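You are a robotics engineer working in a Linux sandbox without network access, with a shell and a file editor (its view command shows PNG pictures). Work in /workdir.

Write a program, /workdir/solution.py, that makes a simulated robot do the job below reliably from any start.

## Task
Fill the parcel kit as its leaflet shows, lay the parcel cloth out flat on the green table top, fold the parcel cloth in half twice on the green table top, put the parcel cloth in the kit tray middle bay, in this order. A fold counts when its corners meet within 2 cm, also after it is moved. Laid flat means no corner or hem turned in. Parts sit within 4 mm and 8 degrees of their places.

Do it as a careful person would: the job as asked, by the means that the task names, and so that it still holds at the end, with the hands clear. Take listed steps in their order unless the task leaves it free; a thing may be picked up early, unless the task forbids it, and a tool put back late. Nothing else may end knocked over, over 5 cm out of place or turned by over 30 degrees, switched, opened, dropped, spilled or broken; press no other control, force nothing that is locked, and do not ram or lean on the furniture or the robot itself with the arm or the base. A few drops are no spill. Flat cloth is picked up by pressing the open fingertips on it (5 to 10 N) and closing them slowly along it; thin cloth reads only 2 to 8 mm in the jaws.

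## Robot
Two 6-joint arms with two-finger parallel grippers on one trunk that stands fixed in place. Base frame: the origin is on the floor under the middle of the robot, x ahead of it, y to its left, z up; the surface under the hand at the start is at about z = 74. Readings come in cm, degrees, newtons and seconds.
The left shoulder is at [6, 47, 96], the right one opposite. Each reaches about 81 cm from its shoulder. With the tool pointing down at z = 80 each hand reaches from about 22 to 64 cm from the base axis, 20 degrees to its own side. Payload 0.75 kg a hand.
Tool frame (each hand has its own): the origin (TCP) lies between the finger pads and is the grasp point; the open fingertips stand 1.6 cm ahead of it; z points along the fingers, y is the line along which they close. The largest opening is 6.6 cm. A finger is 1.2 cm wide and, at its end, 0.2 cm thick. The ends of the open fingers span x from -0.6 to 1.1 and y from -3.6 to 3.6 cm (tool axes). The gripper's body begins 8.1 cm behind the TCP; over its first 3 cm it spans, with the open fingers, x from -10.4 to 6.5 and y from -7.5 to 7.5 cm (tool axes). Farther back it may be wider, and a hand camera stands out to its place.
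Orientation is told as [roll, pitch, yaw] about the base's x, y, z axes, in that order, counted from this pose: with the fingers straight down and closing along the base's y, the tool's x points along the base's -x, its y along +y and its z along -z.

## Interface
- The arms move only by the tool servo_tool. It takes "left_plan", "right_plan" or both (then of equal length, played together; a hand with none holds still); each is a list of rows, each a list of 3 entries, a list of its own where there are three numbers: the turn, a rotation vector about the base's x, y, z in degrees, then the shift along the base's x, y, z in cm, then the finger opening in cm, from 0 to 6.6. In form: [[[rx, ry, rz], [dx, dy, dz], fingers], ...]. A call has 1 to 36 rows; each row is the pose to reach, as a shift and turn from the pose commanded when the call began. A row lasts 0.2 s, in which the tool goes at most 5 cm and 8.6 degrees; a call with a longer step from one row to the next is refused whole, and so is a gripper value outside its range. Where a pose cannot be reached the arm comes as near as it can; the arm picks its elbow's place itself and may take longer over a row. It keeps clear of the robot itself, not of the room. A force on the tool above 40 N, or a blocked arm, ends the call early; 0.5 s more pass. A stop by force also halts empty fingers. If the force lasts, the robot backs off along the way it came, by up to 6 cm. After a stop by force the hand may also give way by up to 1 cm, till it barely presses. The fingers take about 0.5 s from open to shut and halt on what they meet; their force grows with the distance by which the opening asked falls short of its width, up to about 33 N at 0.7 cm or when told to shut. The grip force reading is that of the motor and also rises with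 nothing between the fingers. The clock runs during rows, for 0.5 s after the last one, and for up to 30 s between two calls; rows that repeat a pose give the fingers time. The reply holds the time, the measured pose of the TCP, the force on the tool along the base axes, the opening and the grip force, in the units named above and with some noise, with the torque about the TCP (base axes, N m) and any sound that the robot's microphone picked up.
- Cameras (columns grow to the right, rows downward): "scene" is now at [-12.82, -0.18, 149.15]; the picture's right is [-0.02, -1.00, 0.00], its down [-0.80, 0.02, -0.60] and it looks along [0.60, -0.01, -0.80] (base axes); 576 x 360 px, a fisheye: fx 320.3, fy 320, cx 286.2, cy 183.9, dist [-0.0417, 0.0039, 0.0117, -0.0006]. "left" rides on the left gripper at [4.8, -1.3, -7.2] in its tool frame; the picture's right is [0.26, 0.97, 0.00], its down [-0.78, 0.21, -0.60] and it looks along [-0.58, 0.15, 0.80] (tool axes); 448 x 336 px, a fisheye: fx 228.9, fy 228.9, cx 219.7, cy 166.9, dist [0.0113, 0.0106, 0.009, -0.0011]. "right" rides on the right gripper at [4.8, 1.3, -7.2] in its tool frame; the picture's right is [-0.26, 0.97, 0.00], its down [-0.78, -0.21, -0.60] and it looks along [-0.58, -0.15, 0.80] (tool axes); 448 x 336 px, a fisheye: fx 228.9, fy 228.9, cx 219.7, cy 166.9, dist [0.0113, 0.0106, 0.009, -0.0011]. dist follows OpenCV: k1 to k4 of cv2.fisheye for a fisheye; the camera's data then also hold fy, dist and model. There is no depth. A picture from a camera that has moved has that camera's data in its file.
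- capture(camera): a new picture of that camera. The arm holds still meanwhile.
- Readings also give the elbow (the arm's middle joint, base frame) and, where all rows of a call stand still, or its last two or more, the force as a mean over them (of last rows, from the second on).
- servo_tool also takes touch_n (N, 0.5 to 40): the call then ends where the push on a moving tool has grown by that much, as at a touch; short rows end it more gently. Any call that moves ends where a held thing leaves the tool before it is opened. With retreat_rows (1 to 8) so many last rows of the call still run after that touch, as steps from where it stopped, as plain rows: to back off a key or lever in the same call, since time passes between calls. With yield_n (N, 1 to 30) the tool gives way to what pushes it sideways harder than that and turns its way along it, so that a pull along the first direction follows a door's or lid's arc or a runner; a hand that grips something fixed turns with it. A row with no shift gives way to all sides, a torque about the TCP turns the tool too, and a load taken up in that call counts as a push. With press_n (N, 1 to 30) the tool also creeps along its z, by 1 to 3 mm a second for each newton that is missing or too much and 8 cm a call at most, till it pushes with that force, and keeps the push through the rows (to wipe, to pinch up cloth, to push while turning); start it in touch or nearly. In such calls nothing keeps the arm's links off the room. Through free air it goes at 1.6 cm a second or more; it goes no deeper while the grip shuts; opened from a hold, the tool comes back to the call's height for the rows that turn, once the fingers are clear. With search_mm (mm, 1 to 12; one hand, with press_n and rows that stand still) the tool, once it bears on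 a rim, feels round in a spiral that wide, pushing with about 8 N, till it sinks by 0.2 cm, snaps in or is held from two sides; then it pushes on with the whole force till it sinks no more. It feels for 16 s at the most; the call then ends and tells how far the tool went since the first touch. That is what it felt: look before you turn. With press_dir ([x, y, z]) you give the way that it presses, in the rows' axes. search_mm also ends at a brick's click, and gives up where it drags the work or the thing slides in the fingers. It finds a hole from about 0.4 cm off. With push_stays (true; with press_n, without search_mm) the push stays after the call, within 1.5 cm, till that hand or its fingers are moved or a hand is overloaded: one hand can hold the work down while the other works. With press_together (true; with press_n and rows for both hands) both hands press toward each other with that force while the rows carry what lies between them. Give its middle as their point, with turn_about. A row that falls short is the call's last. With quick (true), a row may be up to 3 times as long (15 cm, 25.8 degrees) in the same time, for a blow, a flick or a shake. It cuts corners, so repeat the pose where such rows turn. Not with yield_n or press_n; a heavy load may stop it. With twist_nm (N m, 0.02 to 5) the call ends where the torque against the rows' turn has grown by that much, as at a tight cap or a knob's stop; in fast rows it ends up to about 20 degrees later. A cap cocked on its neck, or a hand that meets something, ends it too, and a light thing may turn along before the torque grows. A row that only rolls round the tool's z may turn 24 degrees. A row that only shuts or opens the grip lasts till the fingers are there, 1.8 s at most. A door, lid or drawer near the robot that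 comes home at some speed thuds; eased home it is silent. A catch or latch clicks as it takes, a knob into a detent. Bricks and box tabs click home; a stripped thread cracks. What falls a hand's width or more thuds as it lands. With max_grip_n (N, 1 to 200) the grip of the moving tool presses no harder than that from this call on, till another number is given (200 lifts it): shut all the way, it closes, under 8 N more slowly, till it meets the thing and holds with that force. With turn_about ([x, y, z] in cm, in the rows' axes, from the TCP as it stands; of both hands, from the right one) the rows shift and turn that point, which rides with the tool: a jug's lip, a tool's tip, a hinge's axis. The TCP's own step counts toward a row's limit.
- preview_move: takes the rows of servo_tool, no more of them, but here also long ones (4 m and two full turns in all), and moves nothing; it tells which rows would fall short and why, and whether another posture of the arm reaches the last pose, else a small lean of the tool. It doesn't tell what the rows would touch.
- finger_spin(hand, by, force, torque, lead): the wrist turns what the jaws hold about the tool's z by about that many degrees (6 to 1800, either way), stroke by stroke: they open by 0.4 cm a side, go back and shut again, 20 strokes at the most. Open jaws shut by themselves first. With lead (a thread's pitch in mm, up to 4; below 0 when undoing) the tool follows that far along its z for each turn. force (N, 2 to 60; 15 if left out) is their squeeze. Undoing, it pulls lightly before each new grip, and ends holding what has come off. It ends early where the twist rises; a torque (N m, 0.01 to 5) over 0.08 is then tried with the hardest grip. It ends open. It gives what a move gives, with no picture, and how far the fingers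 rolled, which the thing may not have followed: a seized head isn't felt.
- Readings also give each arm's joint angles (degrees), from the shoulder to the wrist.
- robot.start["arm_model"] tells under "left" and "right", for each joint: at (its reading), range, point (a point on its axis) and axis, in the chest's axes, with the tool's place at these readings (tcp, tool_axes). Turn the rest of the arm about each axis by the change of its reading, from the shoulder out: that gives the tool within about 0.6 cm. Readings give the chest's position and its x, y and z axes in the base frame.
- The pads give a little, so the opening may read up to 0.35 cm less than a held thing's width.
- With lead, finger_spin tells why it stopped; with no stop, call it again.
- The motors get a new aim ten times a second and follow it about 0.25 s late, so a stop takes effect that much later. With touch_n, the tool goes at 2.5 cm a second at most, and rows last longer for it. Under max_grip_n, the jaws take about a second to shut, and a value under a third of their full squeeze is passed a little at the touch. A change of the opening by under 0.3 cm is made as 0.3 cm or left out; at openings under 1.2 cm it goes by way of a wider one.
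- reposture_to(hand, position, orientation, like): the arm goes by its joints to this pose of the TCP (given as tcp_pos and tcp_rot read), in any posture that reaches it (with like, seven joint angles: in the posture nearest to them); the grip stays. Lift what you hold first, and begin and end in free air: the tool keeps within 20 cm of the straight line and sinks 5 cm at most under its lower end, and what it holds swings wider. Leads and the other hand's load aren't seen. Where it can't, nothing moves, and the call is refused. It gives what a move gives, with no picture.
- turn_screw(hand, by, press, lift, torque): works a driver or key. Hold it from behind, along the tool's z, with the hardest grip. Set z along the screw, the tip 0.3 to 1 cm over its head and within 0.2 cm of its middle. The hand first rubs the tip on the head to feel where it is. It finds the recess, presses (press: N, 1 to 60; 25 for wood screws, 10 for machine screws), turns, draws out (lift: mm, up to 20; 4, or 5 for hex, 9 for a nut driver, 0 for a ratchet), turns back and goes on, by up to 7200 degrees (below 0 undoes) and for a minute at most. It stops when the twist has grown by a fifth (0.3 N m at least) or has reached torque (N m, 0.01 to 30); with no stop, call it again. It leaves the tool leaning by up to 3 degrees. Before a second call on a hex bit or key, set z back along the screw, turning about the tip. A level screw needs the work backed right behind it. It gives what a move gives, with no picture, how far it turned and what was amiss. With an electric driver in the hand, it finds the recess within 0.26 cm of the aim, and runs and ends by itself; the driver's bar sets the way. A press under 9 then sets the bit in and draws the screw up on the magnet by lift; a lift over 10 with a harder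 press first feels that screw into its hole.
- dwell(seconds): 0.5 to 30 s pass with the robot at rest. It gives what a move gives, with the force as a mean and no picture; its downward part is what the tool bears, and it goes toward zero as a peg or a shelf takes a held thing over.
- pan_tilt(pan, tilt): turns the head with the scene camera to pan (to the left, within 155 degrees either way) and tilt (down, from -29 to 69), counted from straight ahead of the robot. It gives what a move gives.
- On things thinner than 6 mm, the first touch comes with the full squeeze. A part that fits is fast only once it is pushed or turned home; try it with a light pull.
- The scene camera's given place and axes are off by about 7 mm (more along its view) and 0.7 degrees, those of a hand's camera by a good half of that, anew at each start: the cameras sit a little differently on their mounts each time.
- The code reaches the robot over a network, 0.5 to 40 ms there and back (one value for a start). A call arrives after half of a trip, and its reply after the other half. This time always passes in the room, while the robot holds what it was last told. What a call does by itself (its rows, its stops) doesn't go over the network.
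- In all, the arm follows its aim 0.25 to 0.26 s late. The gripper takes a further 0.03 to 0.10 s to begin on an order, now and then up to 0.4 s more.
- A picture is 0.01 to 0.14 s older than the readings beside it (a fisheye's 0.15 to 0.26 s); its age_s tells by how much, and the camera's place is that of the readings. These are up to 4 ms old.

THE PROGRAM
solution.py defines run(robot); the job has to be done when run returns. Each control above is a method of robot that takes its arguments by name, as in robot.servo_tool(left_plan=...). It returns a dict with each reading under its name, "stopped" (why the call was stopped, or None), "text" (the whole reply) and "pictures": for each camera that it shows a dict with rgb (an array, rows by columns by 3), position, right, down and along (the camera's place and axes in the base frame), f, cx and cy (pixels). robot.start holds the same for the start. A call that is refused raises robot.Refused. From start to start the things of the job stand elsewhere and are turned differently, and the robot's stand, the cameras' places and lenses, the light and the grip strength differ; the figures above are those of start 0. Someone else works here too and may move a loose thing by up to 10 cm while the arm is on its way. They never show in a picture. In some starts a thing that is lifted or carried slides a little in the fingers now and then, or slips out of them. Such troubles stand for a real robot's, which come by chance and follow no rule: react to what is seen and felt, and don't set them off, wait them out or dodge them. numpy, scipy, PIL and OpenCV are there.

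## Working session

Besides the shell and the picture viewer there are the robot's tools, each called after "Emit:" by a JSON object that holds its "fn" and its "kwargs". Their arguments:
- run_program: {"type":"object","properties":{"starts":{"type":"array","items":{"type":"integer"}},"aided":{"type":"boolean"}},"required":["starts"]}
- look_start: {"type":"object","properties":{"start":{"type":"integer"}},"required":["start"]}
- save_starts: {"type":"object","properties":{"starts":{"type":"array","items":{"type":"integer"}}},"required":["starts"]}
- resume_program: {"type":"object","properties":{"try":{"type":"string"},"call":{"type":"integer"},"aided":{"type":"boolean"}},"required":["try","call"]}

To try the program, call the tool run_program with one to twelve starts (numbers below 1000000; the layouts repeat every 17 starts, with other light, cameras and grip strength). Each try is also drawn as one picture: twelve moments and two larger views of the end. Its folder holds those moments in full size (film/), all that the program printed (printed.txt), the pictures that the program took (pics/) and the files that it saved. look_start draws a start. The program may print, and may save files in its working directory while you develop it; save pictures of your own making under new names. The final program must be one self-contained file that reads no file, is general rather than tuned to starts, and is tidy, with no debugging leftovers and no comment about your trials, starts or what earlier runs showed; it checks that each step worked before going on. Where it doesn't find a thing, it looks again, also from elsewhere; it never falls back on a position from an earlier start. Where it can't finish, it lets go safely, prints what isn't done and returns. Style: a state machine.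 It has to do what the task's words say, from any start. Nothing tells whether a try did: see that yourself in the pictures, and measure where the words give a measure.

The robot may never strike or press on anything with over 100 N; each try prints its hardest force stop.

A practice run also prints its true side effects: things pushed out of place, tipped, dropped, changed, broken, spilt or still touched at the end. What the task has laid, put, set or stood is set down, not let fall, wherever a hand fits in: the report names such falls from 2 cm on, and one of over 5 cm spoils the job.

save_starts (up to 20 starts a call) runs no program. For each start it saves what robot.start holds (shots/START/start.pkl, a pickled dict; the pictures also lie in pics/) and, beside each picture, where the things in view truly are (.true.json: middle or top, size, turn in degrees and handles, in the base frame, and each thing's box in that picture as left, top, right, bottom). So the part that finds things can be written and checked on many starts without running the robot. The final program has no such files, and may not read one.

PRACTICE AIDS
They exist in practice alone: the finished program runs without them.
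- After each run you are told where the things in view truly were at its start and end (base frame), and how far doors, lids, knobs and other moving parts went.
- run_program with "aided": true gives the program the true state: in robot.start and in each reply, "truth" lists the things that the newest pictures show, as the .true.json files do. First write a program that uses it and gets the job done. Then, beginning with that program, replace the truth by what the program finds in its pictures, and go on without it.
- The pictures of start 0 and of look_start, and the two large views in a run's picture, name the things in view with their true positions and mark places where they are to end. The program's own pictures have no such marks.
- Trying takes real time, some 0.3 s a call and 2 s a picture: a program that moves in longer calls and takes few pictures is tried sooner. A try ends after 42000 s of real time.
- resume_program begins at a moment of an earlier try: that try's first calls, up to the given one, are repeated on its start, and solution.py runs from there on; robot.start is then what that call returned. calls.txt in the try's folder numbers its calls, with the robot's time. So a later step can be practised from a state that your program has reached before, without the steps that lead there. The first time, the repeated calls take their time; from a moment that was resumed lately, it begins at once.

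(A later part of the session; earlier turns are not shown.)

```bash
cd /workdir; ls; wc -l src/*.py; cat src/g_cloth.py
```

```text
dev
pics
runs
shots
solution.py
src
src_014
src_015
src_016
src_016b
src_017
src_020
src_021
src_022
src_023
start0
   327 src/a_base.py
   565 src/b_vision.py
    58 src/c_calib.py
   318 src/d_rig.py
   275 src/e_find.py
   145 src/e_outline.py
   558 src/f_kit.py
   310 src/g_cloth.py
   572 src/h_cloth.py
   167 src/z_job.py
  3295 total
# ---------------------------------------------------------------- handling cloth

LEANS = np.array([np.zeros(3)] + [angle * axis for angle in (12, 24, 36, 48) for axis in ring(12)])
LEANED = np.array([rot(lean) for lean in LEANS])


def trailing(end, away, length, drag, slack=0.0):
    """Stops that lay hanging cloth down so that it trails from just short of end in the direction away.

    It hangs taut all the way, so its tail is dragged a little; any slack is piled up halfway along.
    """
    laid, dragged, piled = np.array([[-0.12, 0.04, 0.16, 0.33, 0.55, 0.78, 0.92], [0, 0.25, 0.6, 0.7, 0.8, 0.9, 0.97],
                                     [1, 1, 1, 1, 0, 0, 0]])[..., None]
    length -= slack
    return (end + (length * (1 - laid.clip(0)) ** 1.7 + drag * (1 - dragged)) * away
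            + (length * (1 - laid) + slack * piled + 0.7) * Z)


def grazing(tips, onward, length, run, drag):
    """Stops that sweep hanging cloth over the table, from so far before the place for its tips, lay it down and drag it taut."""
    ahead = np.r_[-run, 2.5 - run, np.array([0.11, 0.47, 0.77, 0.93, 1]) * (length + 0.5), length + np.linspace(0.5, drag + 0.6, 4)[1:]]
    heights = np.r_[length + 4.2, length + 1.8, np.array([0.84, 0.6, 0.3, 0.1, 0, 0, 0, 0]) * length + 0.9]
    return tips + ahead[:, None] * onward + heights[:, None] * Z


def upright_yaw(T):
    return heading(swing(T[:3, 2], -Z) @ T[:3, 1]) - 90


def contact(T):
    """The point of the shut fingertips that bears on the table at this pose, in the tool's axes."""
    return PAD - 0.85 * np.clip(T[..., 2, :1] / 0.2, -1, 1) * X


class Grab:
    """A pinch: the open fingertips stand about a point, and the hand moves on by its draw while they shut.

    They close along a heading, give or take the slack; the heel raises the finger on the heading's side.
    The cloth is then taken through the stops, with the hand's spins about the vertical; a stop is a
    place for the fingertips in the air, or another grab on the table.
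    """

    def __init__(self, point, closing, opening, draw=np.zeros(3), slack=0, heel=0.0):
        self.point, self.closing, self.opening, self.draw, self.slack = point, closing, opening, draw, slack
        self.heel = rot(heel * turn(2, closing - 90)[:, 0])
        self.stops, self.spins = (), ()

    @property
    def shut(self):
        return self.point + self.draw

    def attitudes(self, yaw):
        """The orientations of the tool that serve at this yaw, and their costs."""
        pitches = np.arange(-48, 49, 4)
        return self.heel @ tool(yaw, pitches), (pitches / 28) ** 2

    def widen(self, by):
        """Opens it wider, on the side to which the hand draws; tells how far that moves the shut fingers."""
        by = min(by, OPEN - self.opening)
        shift = by / 2 * unit(self.draw)
        self.point, self.draw, self.opening = self.point + shift, self.draw + shift, self.opening + by
        return 2 * shift


def skid(points, closings, opening, slack=0):
    """A grab that is not shut, but slides on the table through these points."""
    grab, *stops = (Grab(point, closing, opening, slack=slack) for point, closing in zip(points, closings))
    grab.stops, grab.spins = stops, np.array(closings[1:]) - closings[0]
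    return grab


class Ear:
    """A corner whose edges run along and across, with a line that leads into the cloth from so far inside them."""

    def __init__(self, tip, along, across, angle, margins):
        self.tip, self.along, self.across = tip, along, across
        self.start = tip + np.dot(margins, (along, across))
        self.way = turn(2, angle)[:2, 0] @ (along, across)

    def at(self, depth):
        return self.start + depth * self.way

    def pinch(self, opening, heel=0.0):
        """Gathers the ear towards the inner finger, which stands still."""
        return Grab(self.at(opening / 2), heading(self.way), opening, opening / 2 * self.way, heel=heel)


class Hands:
    """Pinches cloth with one hand or both, carries it and lays it down."""

    def __init__(self, rig, cloth):
        self.rig, self.cloth = rig, cloth

    @property
    def holding(self):
        return [arm for arm in self.rig.arms if arm.grip == 0 and not arm.load and arm.width > 0.07]

    # ------------------------------------------------------------ planning

    def stances(self, arm, stop, yaw):
        """Poses and costs at a stop, for a hand that comes with about this yaw."""
        if isinstance(stop, Grab):
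            _, poses, costs = zip(*self.footings(arm, stop, yaw + wrap(stop.closing + 90 - yaw, 180)))
            return np.concatenate(poses), np.concatenate(costs)
        R = LEANED @ tool(yaw)
        poses = pose(stop - R @ PAD, R)
        return poses, (norm(LEANS) / 30) ** 2 + self.rig.effort(arm, poses, poses, 1.5, [self.cloth])

    def footings(self, arm, grab, yaw):
        """For each yaw about this one: that yaw, and poses and costs for the shut fingers."""
        for off in range(-grab.slack, grab.slack + 1, 15):
            R, costs = grab.attitudes(yaw + off)
            poses = pose(grab.point, R) @ pose(-contact(R))
            poses[:, 2, 3] += grab.point[2] - lowest_tip(poses, grab.opening)
            efforts = self.rig.effort(arm, poses, shifted(poses, 5 * Z), grab.opening, [self.cloth])
            if grab.draw.any():
                poses = shifted(poses, grab.draw)
                efforts = np.maximum(efforts, self.rig.effort(arm, poses, poses, 1.5, [self.cloth]))
            yield yaw + off, poses, costs + (off / 25) ** 2 + efforts

    def pinches(self, arm, grab):
        return [entry for flip in (-90, 90) for entry in self.footings(arm, grab, grab.closing + flip)
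                if np.isfinite(entry[2]).any()]

    def ease(self, arm, grab):
        return min((costs.min() for _, _, costs in self.pinches(arm, grab)), default=np.inf)

    def courses(self, arm, grab):
        """For each yaw at which the hand can pinch: the poses and costs at the pinch and at each stop."""
        for yaw, poses, costs in self.pinches(arm, grab):
            course = [(poses, costs)]
            for stop, spin in zip(grab.stops, grab.spins):
                course.append(self.stances(arm, stop, yaw + spin))
                if not np.isfinite(course[-1][1]).any():
                    break
            else:
                yield course

    def together(self, choices, before):
        """The cheapest cost and poses, one of each hand's choices, that keep the hands apart."""
        ranked = []
        for arm, (poses, costs) in choices.items():
            if before:
                jumps = np.abs(arm.ik(poses)[0] - arm.ik(before[arm])[0]).max(1)
                costs = np.where(jumps < 150, costs + norm(poses[:, :3, 2] - before[arm][:3, 2]), np.inf)
            best = np.argsort(costs)[:min(28, np.isfinite(costs).sum())]
            centres, radii = arm.balls(poses[best], 2.5)
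            ranked.append([(costs[k], poses[k], (own, radii)) for k, own in zip(best, centres)])
        for entries in sorted(itertools.product(*ranked), key=lambda entries: sum(e[0] for e in entries)):
            if len(entries) == 1 or apart(entries[0][2], entries[1][2]) > 2.0:
                return sum(e[0] for e in entries), {arm: e[1] for arm, e in zip(choices, entries)}
        return np.inf, None

    def plan(self, grabs):
        """The cost, and the hands' poses at the pinch and at each stop."""
        def least(courses):
            return sum(costs.min() * (0.2 if k else 1) for course in courses for k, (_, costs) in enumerate(course))

        best = (np.inf, None)
        options = itertools.product(*(list(self.courses(arm, grab)) for arm, grab in grabs.items()))
        for courses in sorted(options, key=least)[:25]:
            total, plan = 0, []
            for choices in zip(*courses):
                if max(total, least(courses)) < best[0]:
                    cost, poses = self.together(dict(zip(grabs, choices)), plan and plan[-1])
                    total += cost * (0.2 if plan else 1)
                    plan.append(poses)
            if len(plan) == len(courses[0]) and total < best[0]:
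                best = (total, plan)
        return best

    def onward(self, stops):
        """The poses that take the hands on through these stops; None if there are none."""
        plan = [{arm: arm.tcp for arm in stops}]
        for own in zip(*stops.values()):
            choices = {arm: self.stances(arm, stop, upright_yaw(arm.tcp)) for arm, stop in zip(stops, own)}
            plan.append(self.together(choices, plan[-1])[1])
            if not plan[-1]:
                return None
        return plan[1:]

    # ------------------------------------------------------------ moving

    def staging(self, arm, T, away):
        """A pose in free air, farther from the other hand, from which the tool glides to T."""
        poses = np.array([shifted(T, 1.5 * away + back * unit(arm.shoulder - pos(T)) + up * Z)
                          for back, up in ((5, 3), (5, 8), (2.5, 8), (0, 8))] + [T])
        ways = np.array([shifted(T, share * (pos(poses) - pos(T))) for share in (1, 0.7, 0.4)])
        gaps = self.rig.clearance(arm, ways.reshape(-1, 4, 4), alone=True).reshape(3, -1) + [[0], [0.5], [1]]
        return poses[np.where(arm.ik(poses)[1] > 0, np.minimum(gaps.min(0), 2.0), -np.inf).argmax()]

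    def hover(self, poses, openings):
        """Brings the hands over these poses, and parks a hand that has none."""
        for arm, opening in openings.items():
            arm.grip = opening
        above = {arm: shifted(T, 5 * Z) for arm, T in poses.items()}
        goals = {arm: arm.park for arm in self.rig.arms if norm(pos(arm.tcp) - pos(arm.park)) > 3} | above
        crowded = len(above) == 2 and apart(*(arm.balls(T, OPEN) for arm, T in above.items())) < 7
        if crowded:
            middle = np.mean([pos(T) for T in above.values()], 0)
            goals = {arm: self.staging(arm, T, unit(pos(T) - middle)) for arm, T in above.items()}
        self.rig.go_all(goals)
        if crowded:
            self.rig.glide({arm: [T] for arm, T in above.items()})

    def press(self, poses, force):
        """Presses the fingertips down at these poses; gives the poses at which they bear."""
        def push(poses):
            self.rig.must({arm: np.array([arm.pressing(arm.ik(T)[0], share * force) for share in (0, 0.4, 0.8, 1)])
                           for arm, T in poses.items()}, free=False, cloth="pressed")

        self.rig.glide({arm: [shifted(T, 0.3 * Z)] for arm, T in poses.items()}, 0.6, free=False, cloth="held")
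        push(poses)
        gaps = {arm: arm.tcp[2, 3] - T[2, 3] for arm, T in poses.items()}
        others = {arm: shifted(poses[arm], (gap - 0.1 * (gap > 0)) * Z) for arm, gap in gaps.items() if abs(gap - 0.05) > 0.25}
        if others:
            push(others)
        log('pressed', [(pos(a.tcp) - pos(T), a.force, a.tcp[2, 1] * 57, a.tcp[2, 0] * 57) for a, T in poses.items()])  # DBG
        return poses | others

    def stroke(self, poses, moves, openings, force):
        """Presses the fingertips down and draws them along, while they slowly go to these openings."""
        poses = self.press(poses, force)
        rows = int(max(abs(openings[arm] - arm.width) for arm in poses) / 0.35) + 1
        shares = np.linspace(0, 1, rows + 1)[1:, None]
        paths = {arm: np.array([arm.pressing(q, force) for q in arm.ik(shifted(T, shares * moves[arm]))[0]])
                 for arm, T in poses.items()}
        self.rig.must(paths, free=False, openings=openings, cloth="pressed", max_grip_n=200)
        log('stroked', [(pos(a.tcp) - pos(T) - moves[a], a.force, a.width) for a, T in poses.items()])  # DBG

    def drag(self, plan, force):
        """Presses the fingertips on the cloth at the plan's first poses, and slides it along through the others."""
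        self.press(plan[0], force)
        for before, poses in zip(plan, plan[1:]):
            self.rig.glide({arm: [shifted(T, (arm.tcp - before[arm])[2, 3] * Z)] for arm, T in poses.items()},
                           1.8, force, free=False, cloth="pressed")
            log('dragged', [(pos(a.tcp) - pos(T), a.force, np.degrees(np.arccos(-T[2, 2]))) for a, T in poses.items()])  # DBG
        self.lift(plan[0], 7)

    def lift(self, arms, height):
        """Raises the fingertips to this height, whether or not the pleats stay in them."""
        self.rig.glide({arm: [shifted(arm.tcp, (TABLE + height - lowest_tip(arm.tcp)) * Z)] for arm in arms},
                       0.9, free=False, cloth="held")

    def take(self, grabs, poses, least, force=9):
        """Pinches until each hand holds cloth of at least its given thickness."""
        for attempt in range(4):
            starts = {arm: shifted(T, -grabs[arm].draw) for arm, T in poses.items()}
            self.rig.glide({arm: [shifted(T, Z)] for arm, T in starts.items()})
            self.stroke(starts, {arm: grabs[arm].draw for arm in poses}, dict.fromkeys(poses, 0), force + attempt)
            self.lift(poses, 2.0)
            log('lifted', attempt, [(a.name, grabs[a].opening, a.width) for a in poses]); dbg.shots(self, 'pinched')  # DBG
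            poses = {arm: T for arm, T in poses.items() if arm.width < (least[arm] if attempt < 2 else 0.07)}
            if not poses:
                return
            if any(grabs[arm].draw.any() for arm in poses):
                self.undo(grabs, poses)
            poses = {arm: shifted(T, grabs[arm].widen(0.5)) for arm, T in poses.items()}
            self.rig.fingers({arm: grabs[arm].opening for arm in poses})
        raise Retry("a pinch caught no cloth")

    def carry(self, plan, step=2.0, free=False):
        if not plan:
            raise Retry("the hands cannot carry the cloth that way")
        self.rig.glide({arm: [poses[arm] for poses in plan] for arm in plan[0]}, step, free=free, cloth="held")
        if len(self.holding) < len(plan[0]):
            raise Retry("the cloth has left the fingers")

    def stretch(self, poses):
        """Draws the hands apart along y until the cloth holds them back; tells how far apart they are then."""
        (left, right), lags = self.rig.arms, []
        for _ in range(22):
            poses = {left: shifted(poses[left], 0.8 * Y), right: shifted(poses[right], -0.8 * Y)}
            self.carry([poses], 1.0)
            span = norm(apply(left.tcp, PAD) - apply(right.tcp, PAD))
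            lags.append((poses[left] - poses[right] - left.tcp + right.tcp)[1, 3])
            if lags[-1] > min(lags) + 0.8 or span > 41:
                break
        log('stretch', span, lags)  # DBG
        return span

    def undo(self, grabs, poses):
        """Opens the fingers while they press, which smooths the cloth between them."""
        self.stroke(poses, {arm: -grabs[arm].draw for arm in poses}, {arm: grabs[arm].opening for arm in poses}, 6)
        self.lift(poses, 1.8)

    def lay(self, grabs, plan):
        """Carries the cloth along the plan, undoes the pinches at its end, and draws the hands back."""
        self.carry(plan and plan[:-1] + [{arm: shifted(T, up * Z) for arm, T in plan[-1].items()} for up in (2.4, 0.9)], 1.7)
        dbg.shots(self, 'landing')  # DBG
        self.undo(grabs, plan[-1])
        self.rig.glide({arm: [shifted(arm.tcp, 7 * Z)] for arm in grabs})

    def loosen(self, arms, opening, move, way_out):
        """Opens the fingers a little while the hands make a small move, and draws them out of the cloth."""
        self.rig.glide({arm: [shifted(arm.tcp, move)] for arm in arms}, norm(move) / 4, free=False, cloth="held",
                       openings=dict.fromkeys(arms, opening))
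        self.rig.glide({arm: [shifted(arm.tcp, way_out), shifted(arm.tcp, way_out + 6 * Z)] for arm in arms},
                       1.5, free=False, cloth="held")

    def wipe(self, grabs, poses):
        """Smooths ears outward: of each hand, the inner finger pins the cloth while the other sweeps over it."""
        self.rig.glide({arm: [shifted(T, 3.5 * Z)] for arm, T in poses.items()}, 1.5, openings=dict.fromkeys(poses, 0.9))
        self.stroke(poses, {arm: -0.86 * grabs[arm].draw for arm in poses}, dict.fromkeys(poses, OPEN), 5)
        self.lift(poses, 8)

    def release(self, arms):
        self.rig.fingers({arm: 4.0 for arm in arms}, step=1.5)
        self.rig.glide({arm: [shifted(arm.tcp, 2 * Z), shifted(arm.tcp, 9 * Z)] for arm in arms}, 1.8)
```

```bash
cd /workdir; cat src/e_outline.py; cat src/z_job.py; cat dev/build.py; cat dev/e12.py
```

```text
# ---------------------------------------------------------------- seeing the cloth

LONG, SHORT = 41.5, 29.1


class Corner:
    """A tip of the cloth's outline, the heading into the cloth there, and how like a free corner it is."""

    def __init__(self, point, inward, score, index):
        self.point, self.inward, self.score, self.index = on_table(point), inward, score, index


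class Outline:
    """What some views show of the cloth on the table, or of its part about a spot."""

    STEP = 0.2

    def __init__(self, views, front, spot=None, right=-48):
        low, high = ((0, right), (front + 60, 40)) if spot is None else (spot[:2] - 10, spot[:2] + 10)
        chart = self.chart = Chart((max(low[0], front + 0.3), low[1]), high, self.STEP)
        total, weights = 0, 1e-6
        for view in views:
            values, seen = chart.draw(view, view.covered(), TABLE + 0.15)
            weight = seen * (view.lens[0] / norm(on_table(chart.xy) - view.eye)) ** 2 * (4 - 3 * values)
            total, weights = total + weight * values, weights + weight
        self.values, self.seen = np.float32(total / weights), np.uint8(weights > 1e-3)
        if low[0] < front + 0.3 and len(self.values) > 8:
            self.values[:7] = np.minimum(self.values[:7], cv2.dilate(self.values[7:8], np.ones((1, 9))))
        self.mask = largest(cv2.morphologyEx(np.uint8(self.values > 0.5), cv2.MORPH_OPEN, np.ones((3, 3))), 3)
        self.area = self.mask.sum() * self.STEP ** 2
        if self.area < (25 if spot is None else 5):
            raise Retry("the cloth is not in view")
        cells = cv2.findContours(np.uint8(self.mask), cv2.RETR_EXTERNAL, cv2.CHAIN_APPROX_NONE)[0][0][:, 0, ::-1]
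        rim = chart.place(np.vstack([cells, cells[:1]]))
        arcs = np.r_[0, np.cumsum(norm(np.diff(rim, axis=0)))]
        rim = np.stack([np.interp(np.arange(0, arcs[-1], self.STEP), arcs, column) for column in rim.T], -1)
        self.rim = sum(np.roll(rim, k, 0) for k in (-1, 0, 1)) / 3
        self.sure = self.at(cv2.erode(self.seen, np.ones((5, 5)), borderValue=0), self.rim) > 0
        self.middle = on_table(chart.xy[self.mask].mean(0))

    def at(self, image, points):
        return sample(image, self.chart.cell(points)[..., ::-1])

    def corners(self):
        """The tips of the outline, the likeliest corners first."""
        rim, count = self.rim, len(self.rim)
        sides, bows, straights, gaps = [], [], [], []
        for sense in (1, -1):
            arcs = rim[(np.arange(count)[:, None] + sense * np.arange(4, 50)) % count]
            side = unit(arcs[:, 12:17].mean(1) - arcs[:, :3].mean(1))
            across = side[:, ::-1] * (1, -1)
            offsets = np.abs(((arcs - arcs[:, :3].mean(1)[:, None]) * across[:, None]).sum(-1))
            sides.append(side)
            bows.append(offsets[:, :18].max(1))
            straights.append(np.cumprod(offsets < 0.3 + 0.015 * np.arange(46), 1).mean(1))
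            gaps.append(((rim - arcs[:, :3].mean(1)) * across).sum(-1))
        angles = np.degrees(np.arccos(np.clip((sides[0] * sides[1]).sum(-1), -1, 1)))
        inward = unit(sides[0] + sides[1])
        scores = (np.exp(-0.5 * ((angles - 88) / 16) ** 2) / (1 + (np.hypot(*bows) / 0.45) ** 2)
                  / (1 + (np.hypot(*gaps) / 0.35) ** 2) * (0.3 + 0.7 * np.sqrt(straights[0] * straights[1])))
        scores = np.maximum(scores * (0.12 + 0.88 * self.sure), 0.04 * (1 - angles / 160))
        scores *= self.at(np.uint8(self.mask), rim + 1.5 * inward) > 0
        corners = []
        while scores.max() > 0.005:
            k = scores.argmax()
            corners.append(Corner(rim[k] - 0.15 * inward[k], heading(inward[k]), scores[k], k))
            scores[norm(rim - rim[k]) < 3] = 0
        return corners

    def frame(self):
        """The four tips, anticlockwise from the start of a long hem, whose distances along the rim best suit the hems."""
        count, hems, options = len(self.rim), np.array([LONG, SHORT] * 2), []
        for four in itertools.combinations(sorted(self.corners()[:11], key=lambda corner: corner.index), 4):
            for first in (0, 1):
                corners = four[first:] + four[:first]
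                points, indices, scores = (np.array(values) for values in zip(*((c.point, c.index, c.score) for c in corners)))
                arcs, chords = (np.roll(indices, -1) - indices) % count * self.STEP, norm(np.roll(points, -1, 0) - points)
                cost = (np.maximum(arcs - hems - 0.5, 0) / 1.5 + np.maximum(hems - 2.5 - arcs, 0) / np.array([4, 12] * 2)
                        + np.maximum(chords - hems - 1.5, 0) * 2 - 0.8 * np.log(scores + 0.03)).sum()
                options.append((cost, corners))
        return min(options, key=lambda entry: entry[0], default=(np.inf, None))

    def border(self, a, b, shares, reach):
        """How far the border lies to the right of the line from a to b, at these shares of it; nan where unseen."""
        steps = np.linspace(-reach, reach, 81)
        points = (a + shares[:, None] * (b - a))[:, None] + steps[:, None] * np.cross(unit(b - a), Z)
        values = self.at(self.values, points)
        inside = np.minimum.accumulate(np.maximum.accumulate(values[:, ::-1], 1)[:, ::-1], 1)
        known = (self.at(self.seen, points) > 0).all(1) & (inside[:, 0] > 0.9) & (inside[:, -1] < 0.1)
        return np.where(known, reach * (2 * inside.mean(1) - 1), np.nan)

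    def between(self, a, b):
        """The share of the rim that lies between two points on it, the shorter way round."""
        share = abs(norm(self.rim - a[:2]).argmin() - norm(self.rim - b[:2]).argmin()) / len(self.rim)
        return min(share, 1 - share)

    def quad(self):
        """The corners, anticlockwise, at which the outline's four straight sides meet."""
        corners = on_table(cv2.boxPoints(cv2.minAreaRect(np.float32(self.rim))))
        corners = corners[np.argsort(heading(corners - corners.mean(0)))]
        shares = np.linspace(0.12, 0.88, 30)
        for reach in (2.0, 0.8):
            lines = []
            for a, b in zip(corners, np.roll(corners, -1, 0)):
                ends = straight(shares, self.border(a, b, shares, reach))
                a, b = np.array([a, b]) + np.nan_to_num(ends)[:, None] * np.cross(unit(b - a), Z)
                lines.append(np.cross([*a[:2], 1], [*b[:2], 1]))
            meets = np.cross(np.roll(lines, 1, 0), lines)
            corners = on_table(meets[:, :2] / meets[:, 2:])
        return corners

    def fault(self, size, over, under, flat):
        """What keeps the outline from being a rectangle of this size, within these margins; None if nothing."""
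        quad = self.quad()
        sides = norm(np.roll(quad, -1, 0) - quad)
        misses = sides - np.tile(sorted(size, reverse=bool(sides[0] > sides[1])), 2)
        polygon = np.float32(quad[:, :2])
        depths = np.array([cv2.pointPolygonTest(polygon, point, True) for point in self.rim[self.sure].tolist()])
        clear = norm(self.rim[self.sure][:, None] - polygon).min(1) > 4
        sharp = [corner.point for corner in self.corners() if corner.score > 0.06]
        tips = [min((norm(point - corner) for point in sharp), default=np.inf) for corner in quad]
        log('shape', sides, 'area', self.area / np.prod(size), cv2.contourArea(polygon) / np.prod(size), 'depths', depths.min(), depths[clear].max(), 'tips', tips, 'sure', self.sure.mean())  # DBG
        if misses.max() > over or misses.min() < -under:
            return f"it measures {sides[::2].mean():.1f} by {sides[1::2].mean():.1f} cm"
        if max(-depths.min(), depths[clear].max()) > (1.6 if flat else 2.5):
            return "a side is not straight"
        if flat and max(tips) > 1.8:
            return "a corner is turned in"
        if flat and cv2.contourArea(polygon) < 0.945 * np.prod(size):
            return "it is wrinkled"
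        return None


def straight(shares, values):
    """The values at shares 0 and 1 of a straight line through the known values, outliers left aside."""
    known = np.isfinite(values)
    if known.sum() < 4:
        return np.full(2, np.nan)
    factors, values = np.stack([1 - shares, shares], -1)[known], values[known]
    ends = np.full(2, np.median(values))
    for scale in (0.6, 0.3, 0.2, 0.2):
        weights = 1 / (1 + ((values - factors @ ends) / scale) ** 2)
        ends = np.linalg.solve(factors.T * weights @ factors + 0.02 * np.array([[1, -1], [-1, 1]]), factors.T @ (weights * values))
    return ends

# ---------------------------------------------------------------- the job

class Job:
    """The state machine. Each state gives the name of the next one."""

    PATIENCE = {"kit": 20, "cloth": 46}

    def __init__(self, robot):
        self.rig = Rig(robot)
        self.finder = Finder(self.rig)
        self.kit = Kit(self.rig, self.finder)
        self.cloth = Cloth(self.rig, self.finder)
        self.calibrated = False
        self.views = []

    @property
    def carrier(self):
        return next((arm for arm in self.rig.arms[::-1] if arm.load), None)

    @property
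    def progress(self):
        return sum(slot.thing is not None for slot in self.kit.slots) + self.cloth.stage

    def wake(self):
        rig = self.rig
        rig.call("pan_tilt", pan=-3, tilt=52)
        rig.must({arm: arm.line(arm.tcp, pose(pos(arm.tcp) * (0, 1, 0) + (28, 0, 106), DOWN)) for arm in rig.arms})
        rig.park(*rig.arms)
        return "calibrate"

    def calibrate(self):
        self.finder.overview()
        snap('scene', self.finder.scene)  # DBG
        self.views = self.finder.calibrate()
        self.calibrated = True
        return "survey"

    def survey(self):
        self.finder.look_around(self.views)
        for t in self.finder.parts: log(t.shape.name, t.T, dbg.truth(t) if t.T is not None else '')  # DBG
        self.views = []
        return "take"

    def take(self):
        return self.kit.take() if self.kit.slot else "inspect"

    def pass_on(self):
        self.kit.pass_block()
        return "seat"

    def set_down(self):
        self.kit.set_down(self.carrier)
        return "take"

    def seat(self):
        self.kit.seat()
        return "take"

    def inspect(self):
        return self.cloth.inspect()

    def draw_out(self):
        return self.cloth.draw_out()

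    def spread(self):
        return self.cloth.spread()

    def smooth(self):
        return self.cloth.smooth()

    def fetch(self):
        return self.cloth.fetch()

    def fold(self):
        return self.cloth.fold()

    def fold_over(self):
        return self.cloth.fold_over()

    def slide(self):
        return self.cloth.slide()

    def stow(self):
        return self.cloth.stow()

    def check(self):
        return self.cloth.check()

    def regain(self):
        """Lays down whatever of the cloth the hands still hold."""
        self.cloth.put_down()
        return "inspect"

    def recover(self):
        """Frees the hands, looks at everything anew, and goes back to the step that is due."""
        rig, finder, kit = self.rig, self.finder, self.kit
        for arm in rig.arms[::-1]:
            if arm.load and not holds(arm, arm.load.shape):
                if rig.other(arm).load is None:
                    arm.load.T = arm.tcp @ arm.held
                    finder.lose(arm.load)
                arm.load = None
        if rig.left.load and rig.right.load:
            kit.let_go(rig.left, OPEN, 8)
        for arm in rig.arms:
            if not arm.load and arm.grip < 1:
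                rig.fingers({arm: OPEN})
            rig.rise(arm)
        if not self.calibrated:
            rig.park(*rig.arms)
            return "calibrate"
        if not self.carrier:
            kit.check_slot()
        rig.park(*rig.arms)
        tray = finder.tray.T
        finder.refresh(finder.overview())
        snap('recover', finder.scene)  # DBG
        if not self.carrier:
            finder.look_around([finder.scene], (False, True), finder.trace)
            return "take"
        arm, thing = self.carrier, self.carrier.load
        moved = norm(pos(finder.tray.T) - pos(tray)) > 1
        crowded = kit.staging(arm, thing, arm.held, kit.free_spots(thing))[1] is None
        if thing.standing and thing.shape is kit.slot.shape and (moved or crowded):
            return "seat" if arm is rig.right else "pass on" if isinstance(thing.shape, Block) else "set down"
        return "set down"

    def give_up(self):
        """Puts down what the hands hold, and tells what is left to do."""
        left = [f"the {slot.shape.name} is not in its place" for slot in self.kit.slots if not slot.thing]
        print("Not done:", "; ".join(left + list(Cloth.DUTIES[self.cloth.stage:])))
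        for arm in self.rig.arms[::-1]:
            if arm.load:
                self.kit.abandon(arm)
        if not self.kit.slot:
            self.cloth.put_down()
        return "finish"

    def finish(self):
        for arm in self.rig.arms:
            self.rig.rise(arm)
        self.rig.park(*self.rig.arms)
        return "done"

    STATES = {"wake": wake, "calibrate": calibrate, "survey": survey, "take": take, "pass on": pass_on,
              "set down": set_down, "seat": seat, "recover": recover, "inspect": inspect, "draw out": draw_out,
              "spread": spread, "smooth": smooth, "fetch": fetch, "fold": fold, "fold over": fold_over,
              "slide": slide, "stow": stow, "check": check, "regain": regain, "give up": give_up, "finish": finish}

    def run(self, state="wake"):
        best, idle = self.progress, 0
        while state != "done":
            dbg.mark(self, state, globals())  # DBG
            try:
                state = self.STATES[state](self)
            except Retry as problem:
                print(f"{state}: {problem}")
                log('RETRY', problem)  # DBG
                state = {"give up": "finish", "finish": "done"}.get(state, "recover" if self.kit.slot else "regain")
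            best, idle = max(best, self.progress), 0 if self.progress > best else idle + 1
            if idle >= self.PATIENCE["kit" if self.kit.slot else "cloth"] and state not in ("give up", "finish", "done"):
                state = "give up"


def run(robot):
    if (again := dbg.resumed(robot, globals())): return again[0].run(again[1])  # DBG
    Job(robot).run()
import glob,sys,re
# usage: build.py [final | driver.py]
src=''.join(open(f).read() for f in sorted(glob.glob('/workdir/src/*.py')))
open('/workdir/dev/lib.py','w').write(src)
a=sys.argv[1] if len(sys.argv)>1 else None
if a=='final': src=''.join(l for l in src.splitlines(True) if not l.rstrip().endswith('# DBG'))
elif a and a!='dev': src+='\n\n'+open(a).read()
if a: open('/workdir/solution.py','w').write(src)
# ---- dev: fold experiments from a checkpoint; variants are popped from dev/queue.json
import os, time, traceback, json
def run(robot):
    T0 = time.time()
    job, state = dbg.resumed(robot, globals())
    q = json.load(open('/workdir/dev/queue.json')); V = q.pop(0); json.dump(q, open('/workdir/dev/queue.json', 'w'))
    dbg.V.update({'quick': 1, 'keep': 1, 'go on': 1, 'trace': 1} | V); log('XP VARIANT', V)
    c = job.cloth
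    for k, v in V.get('set', {}).items(): setattr(c, k, v)
    states = Job.STATES | {'fold over': lambda job: job.cloth.fold_over() if V.get('kind') == 'A' else job.cloth.fold_again()}
    if os.path.exists('/workdir/dev/extra.py'): exec(open('/workdir/dev/extra.py').read(), globals()); states |= EXTRA
    state, todo = V.get('state', state), list(V.get('then', []))
    try:
        while state not in V.get('stop', ['stow']) + ['done', 'spread']:
            dbg.mark(job, state, globals()); n = states[state](job); log('did', state, 'min', (time.time() - T0) / 60)
            state = todo.pop(0) if todo else n
    except Exception as e:
        log('EXCEPTION', traceback.format_exc()); print(traceback.format_exc()[-600:])
    dbg.mark(job, state, globals()); dbg.status('end')
    for l in open('log.txt'):
        if ' XP ' in l or 'lifted' in l: print(l.split(' mean ')[0][:150].rstrip())
```

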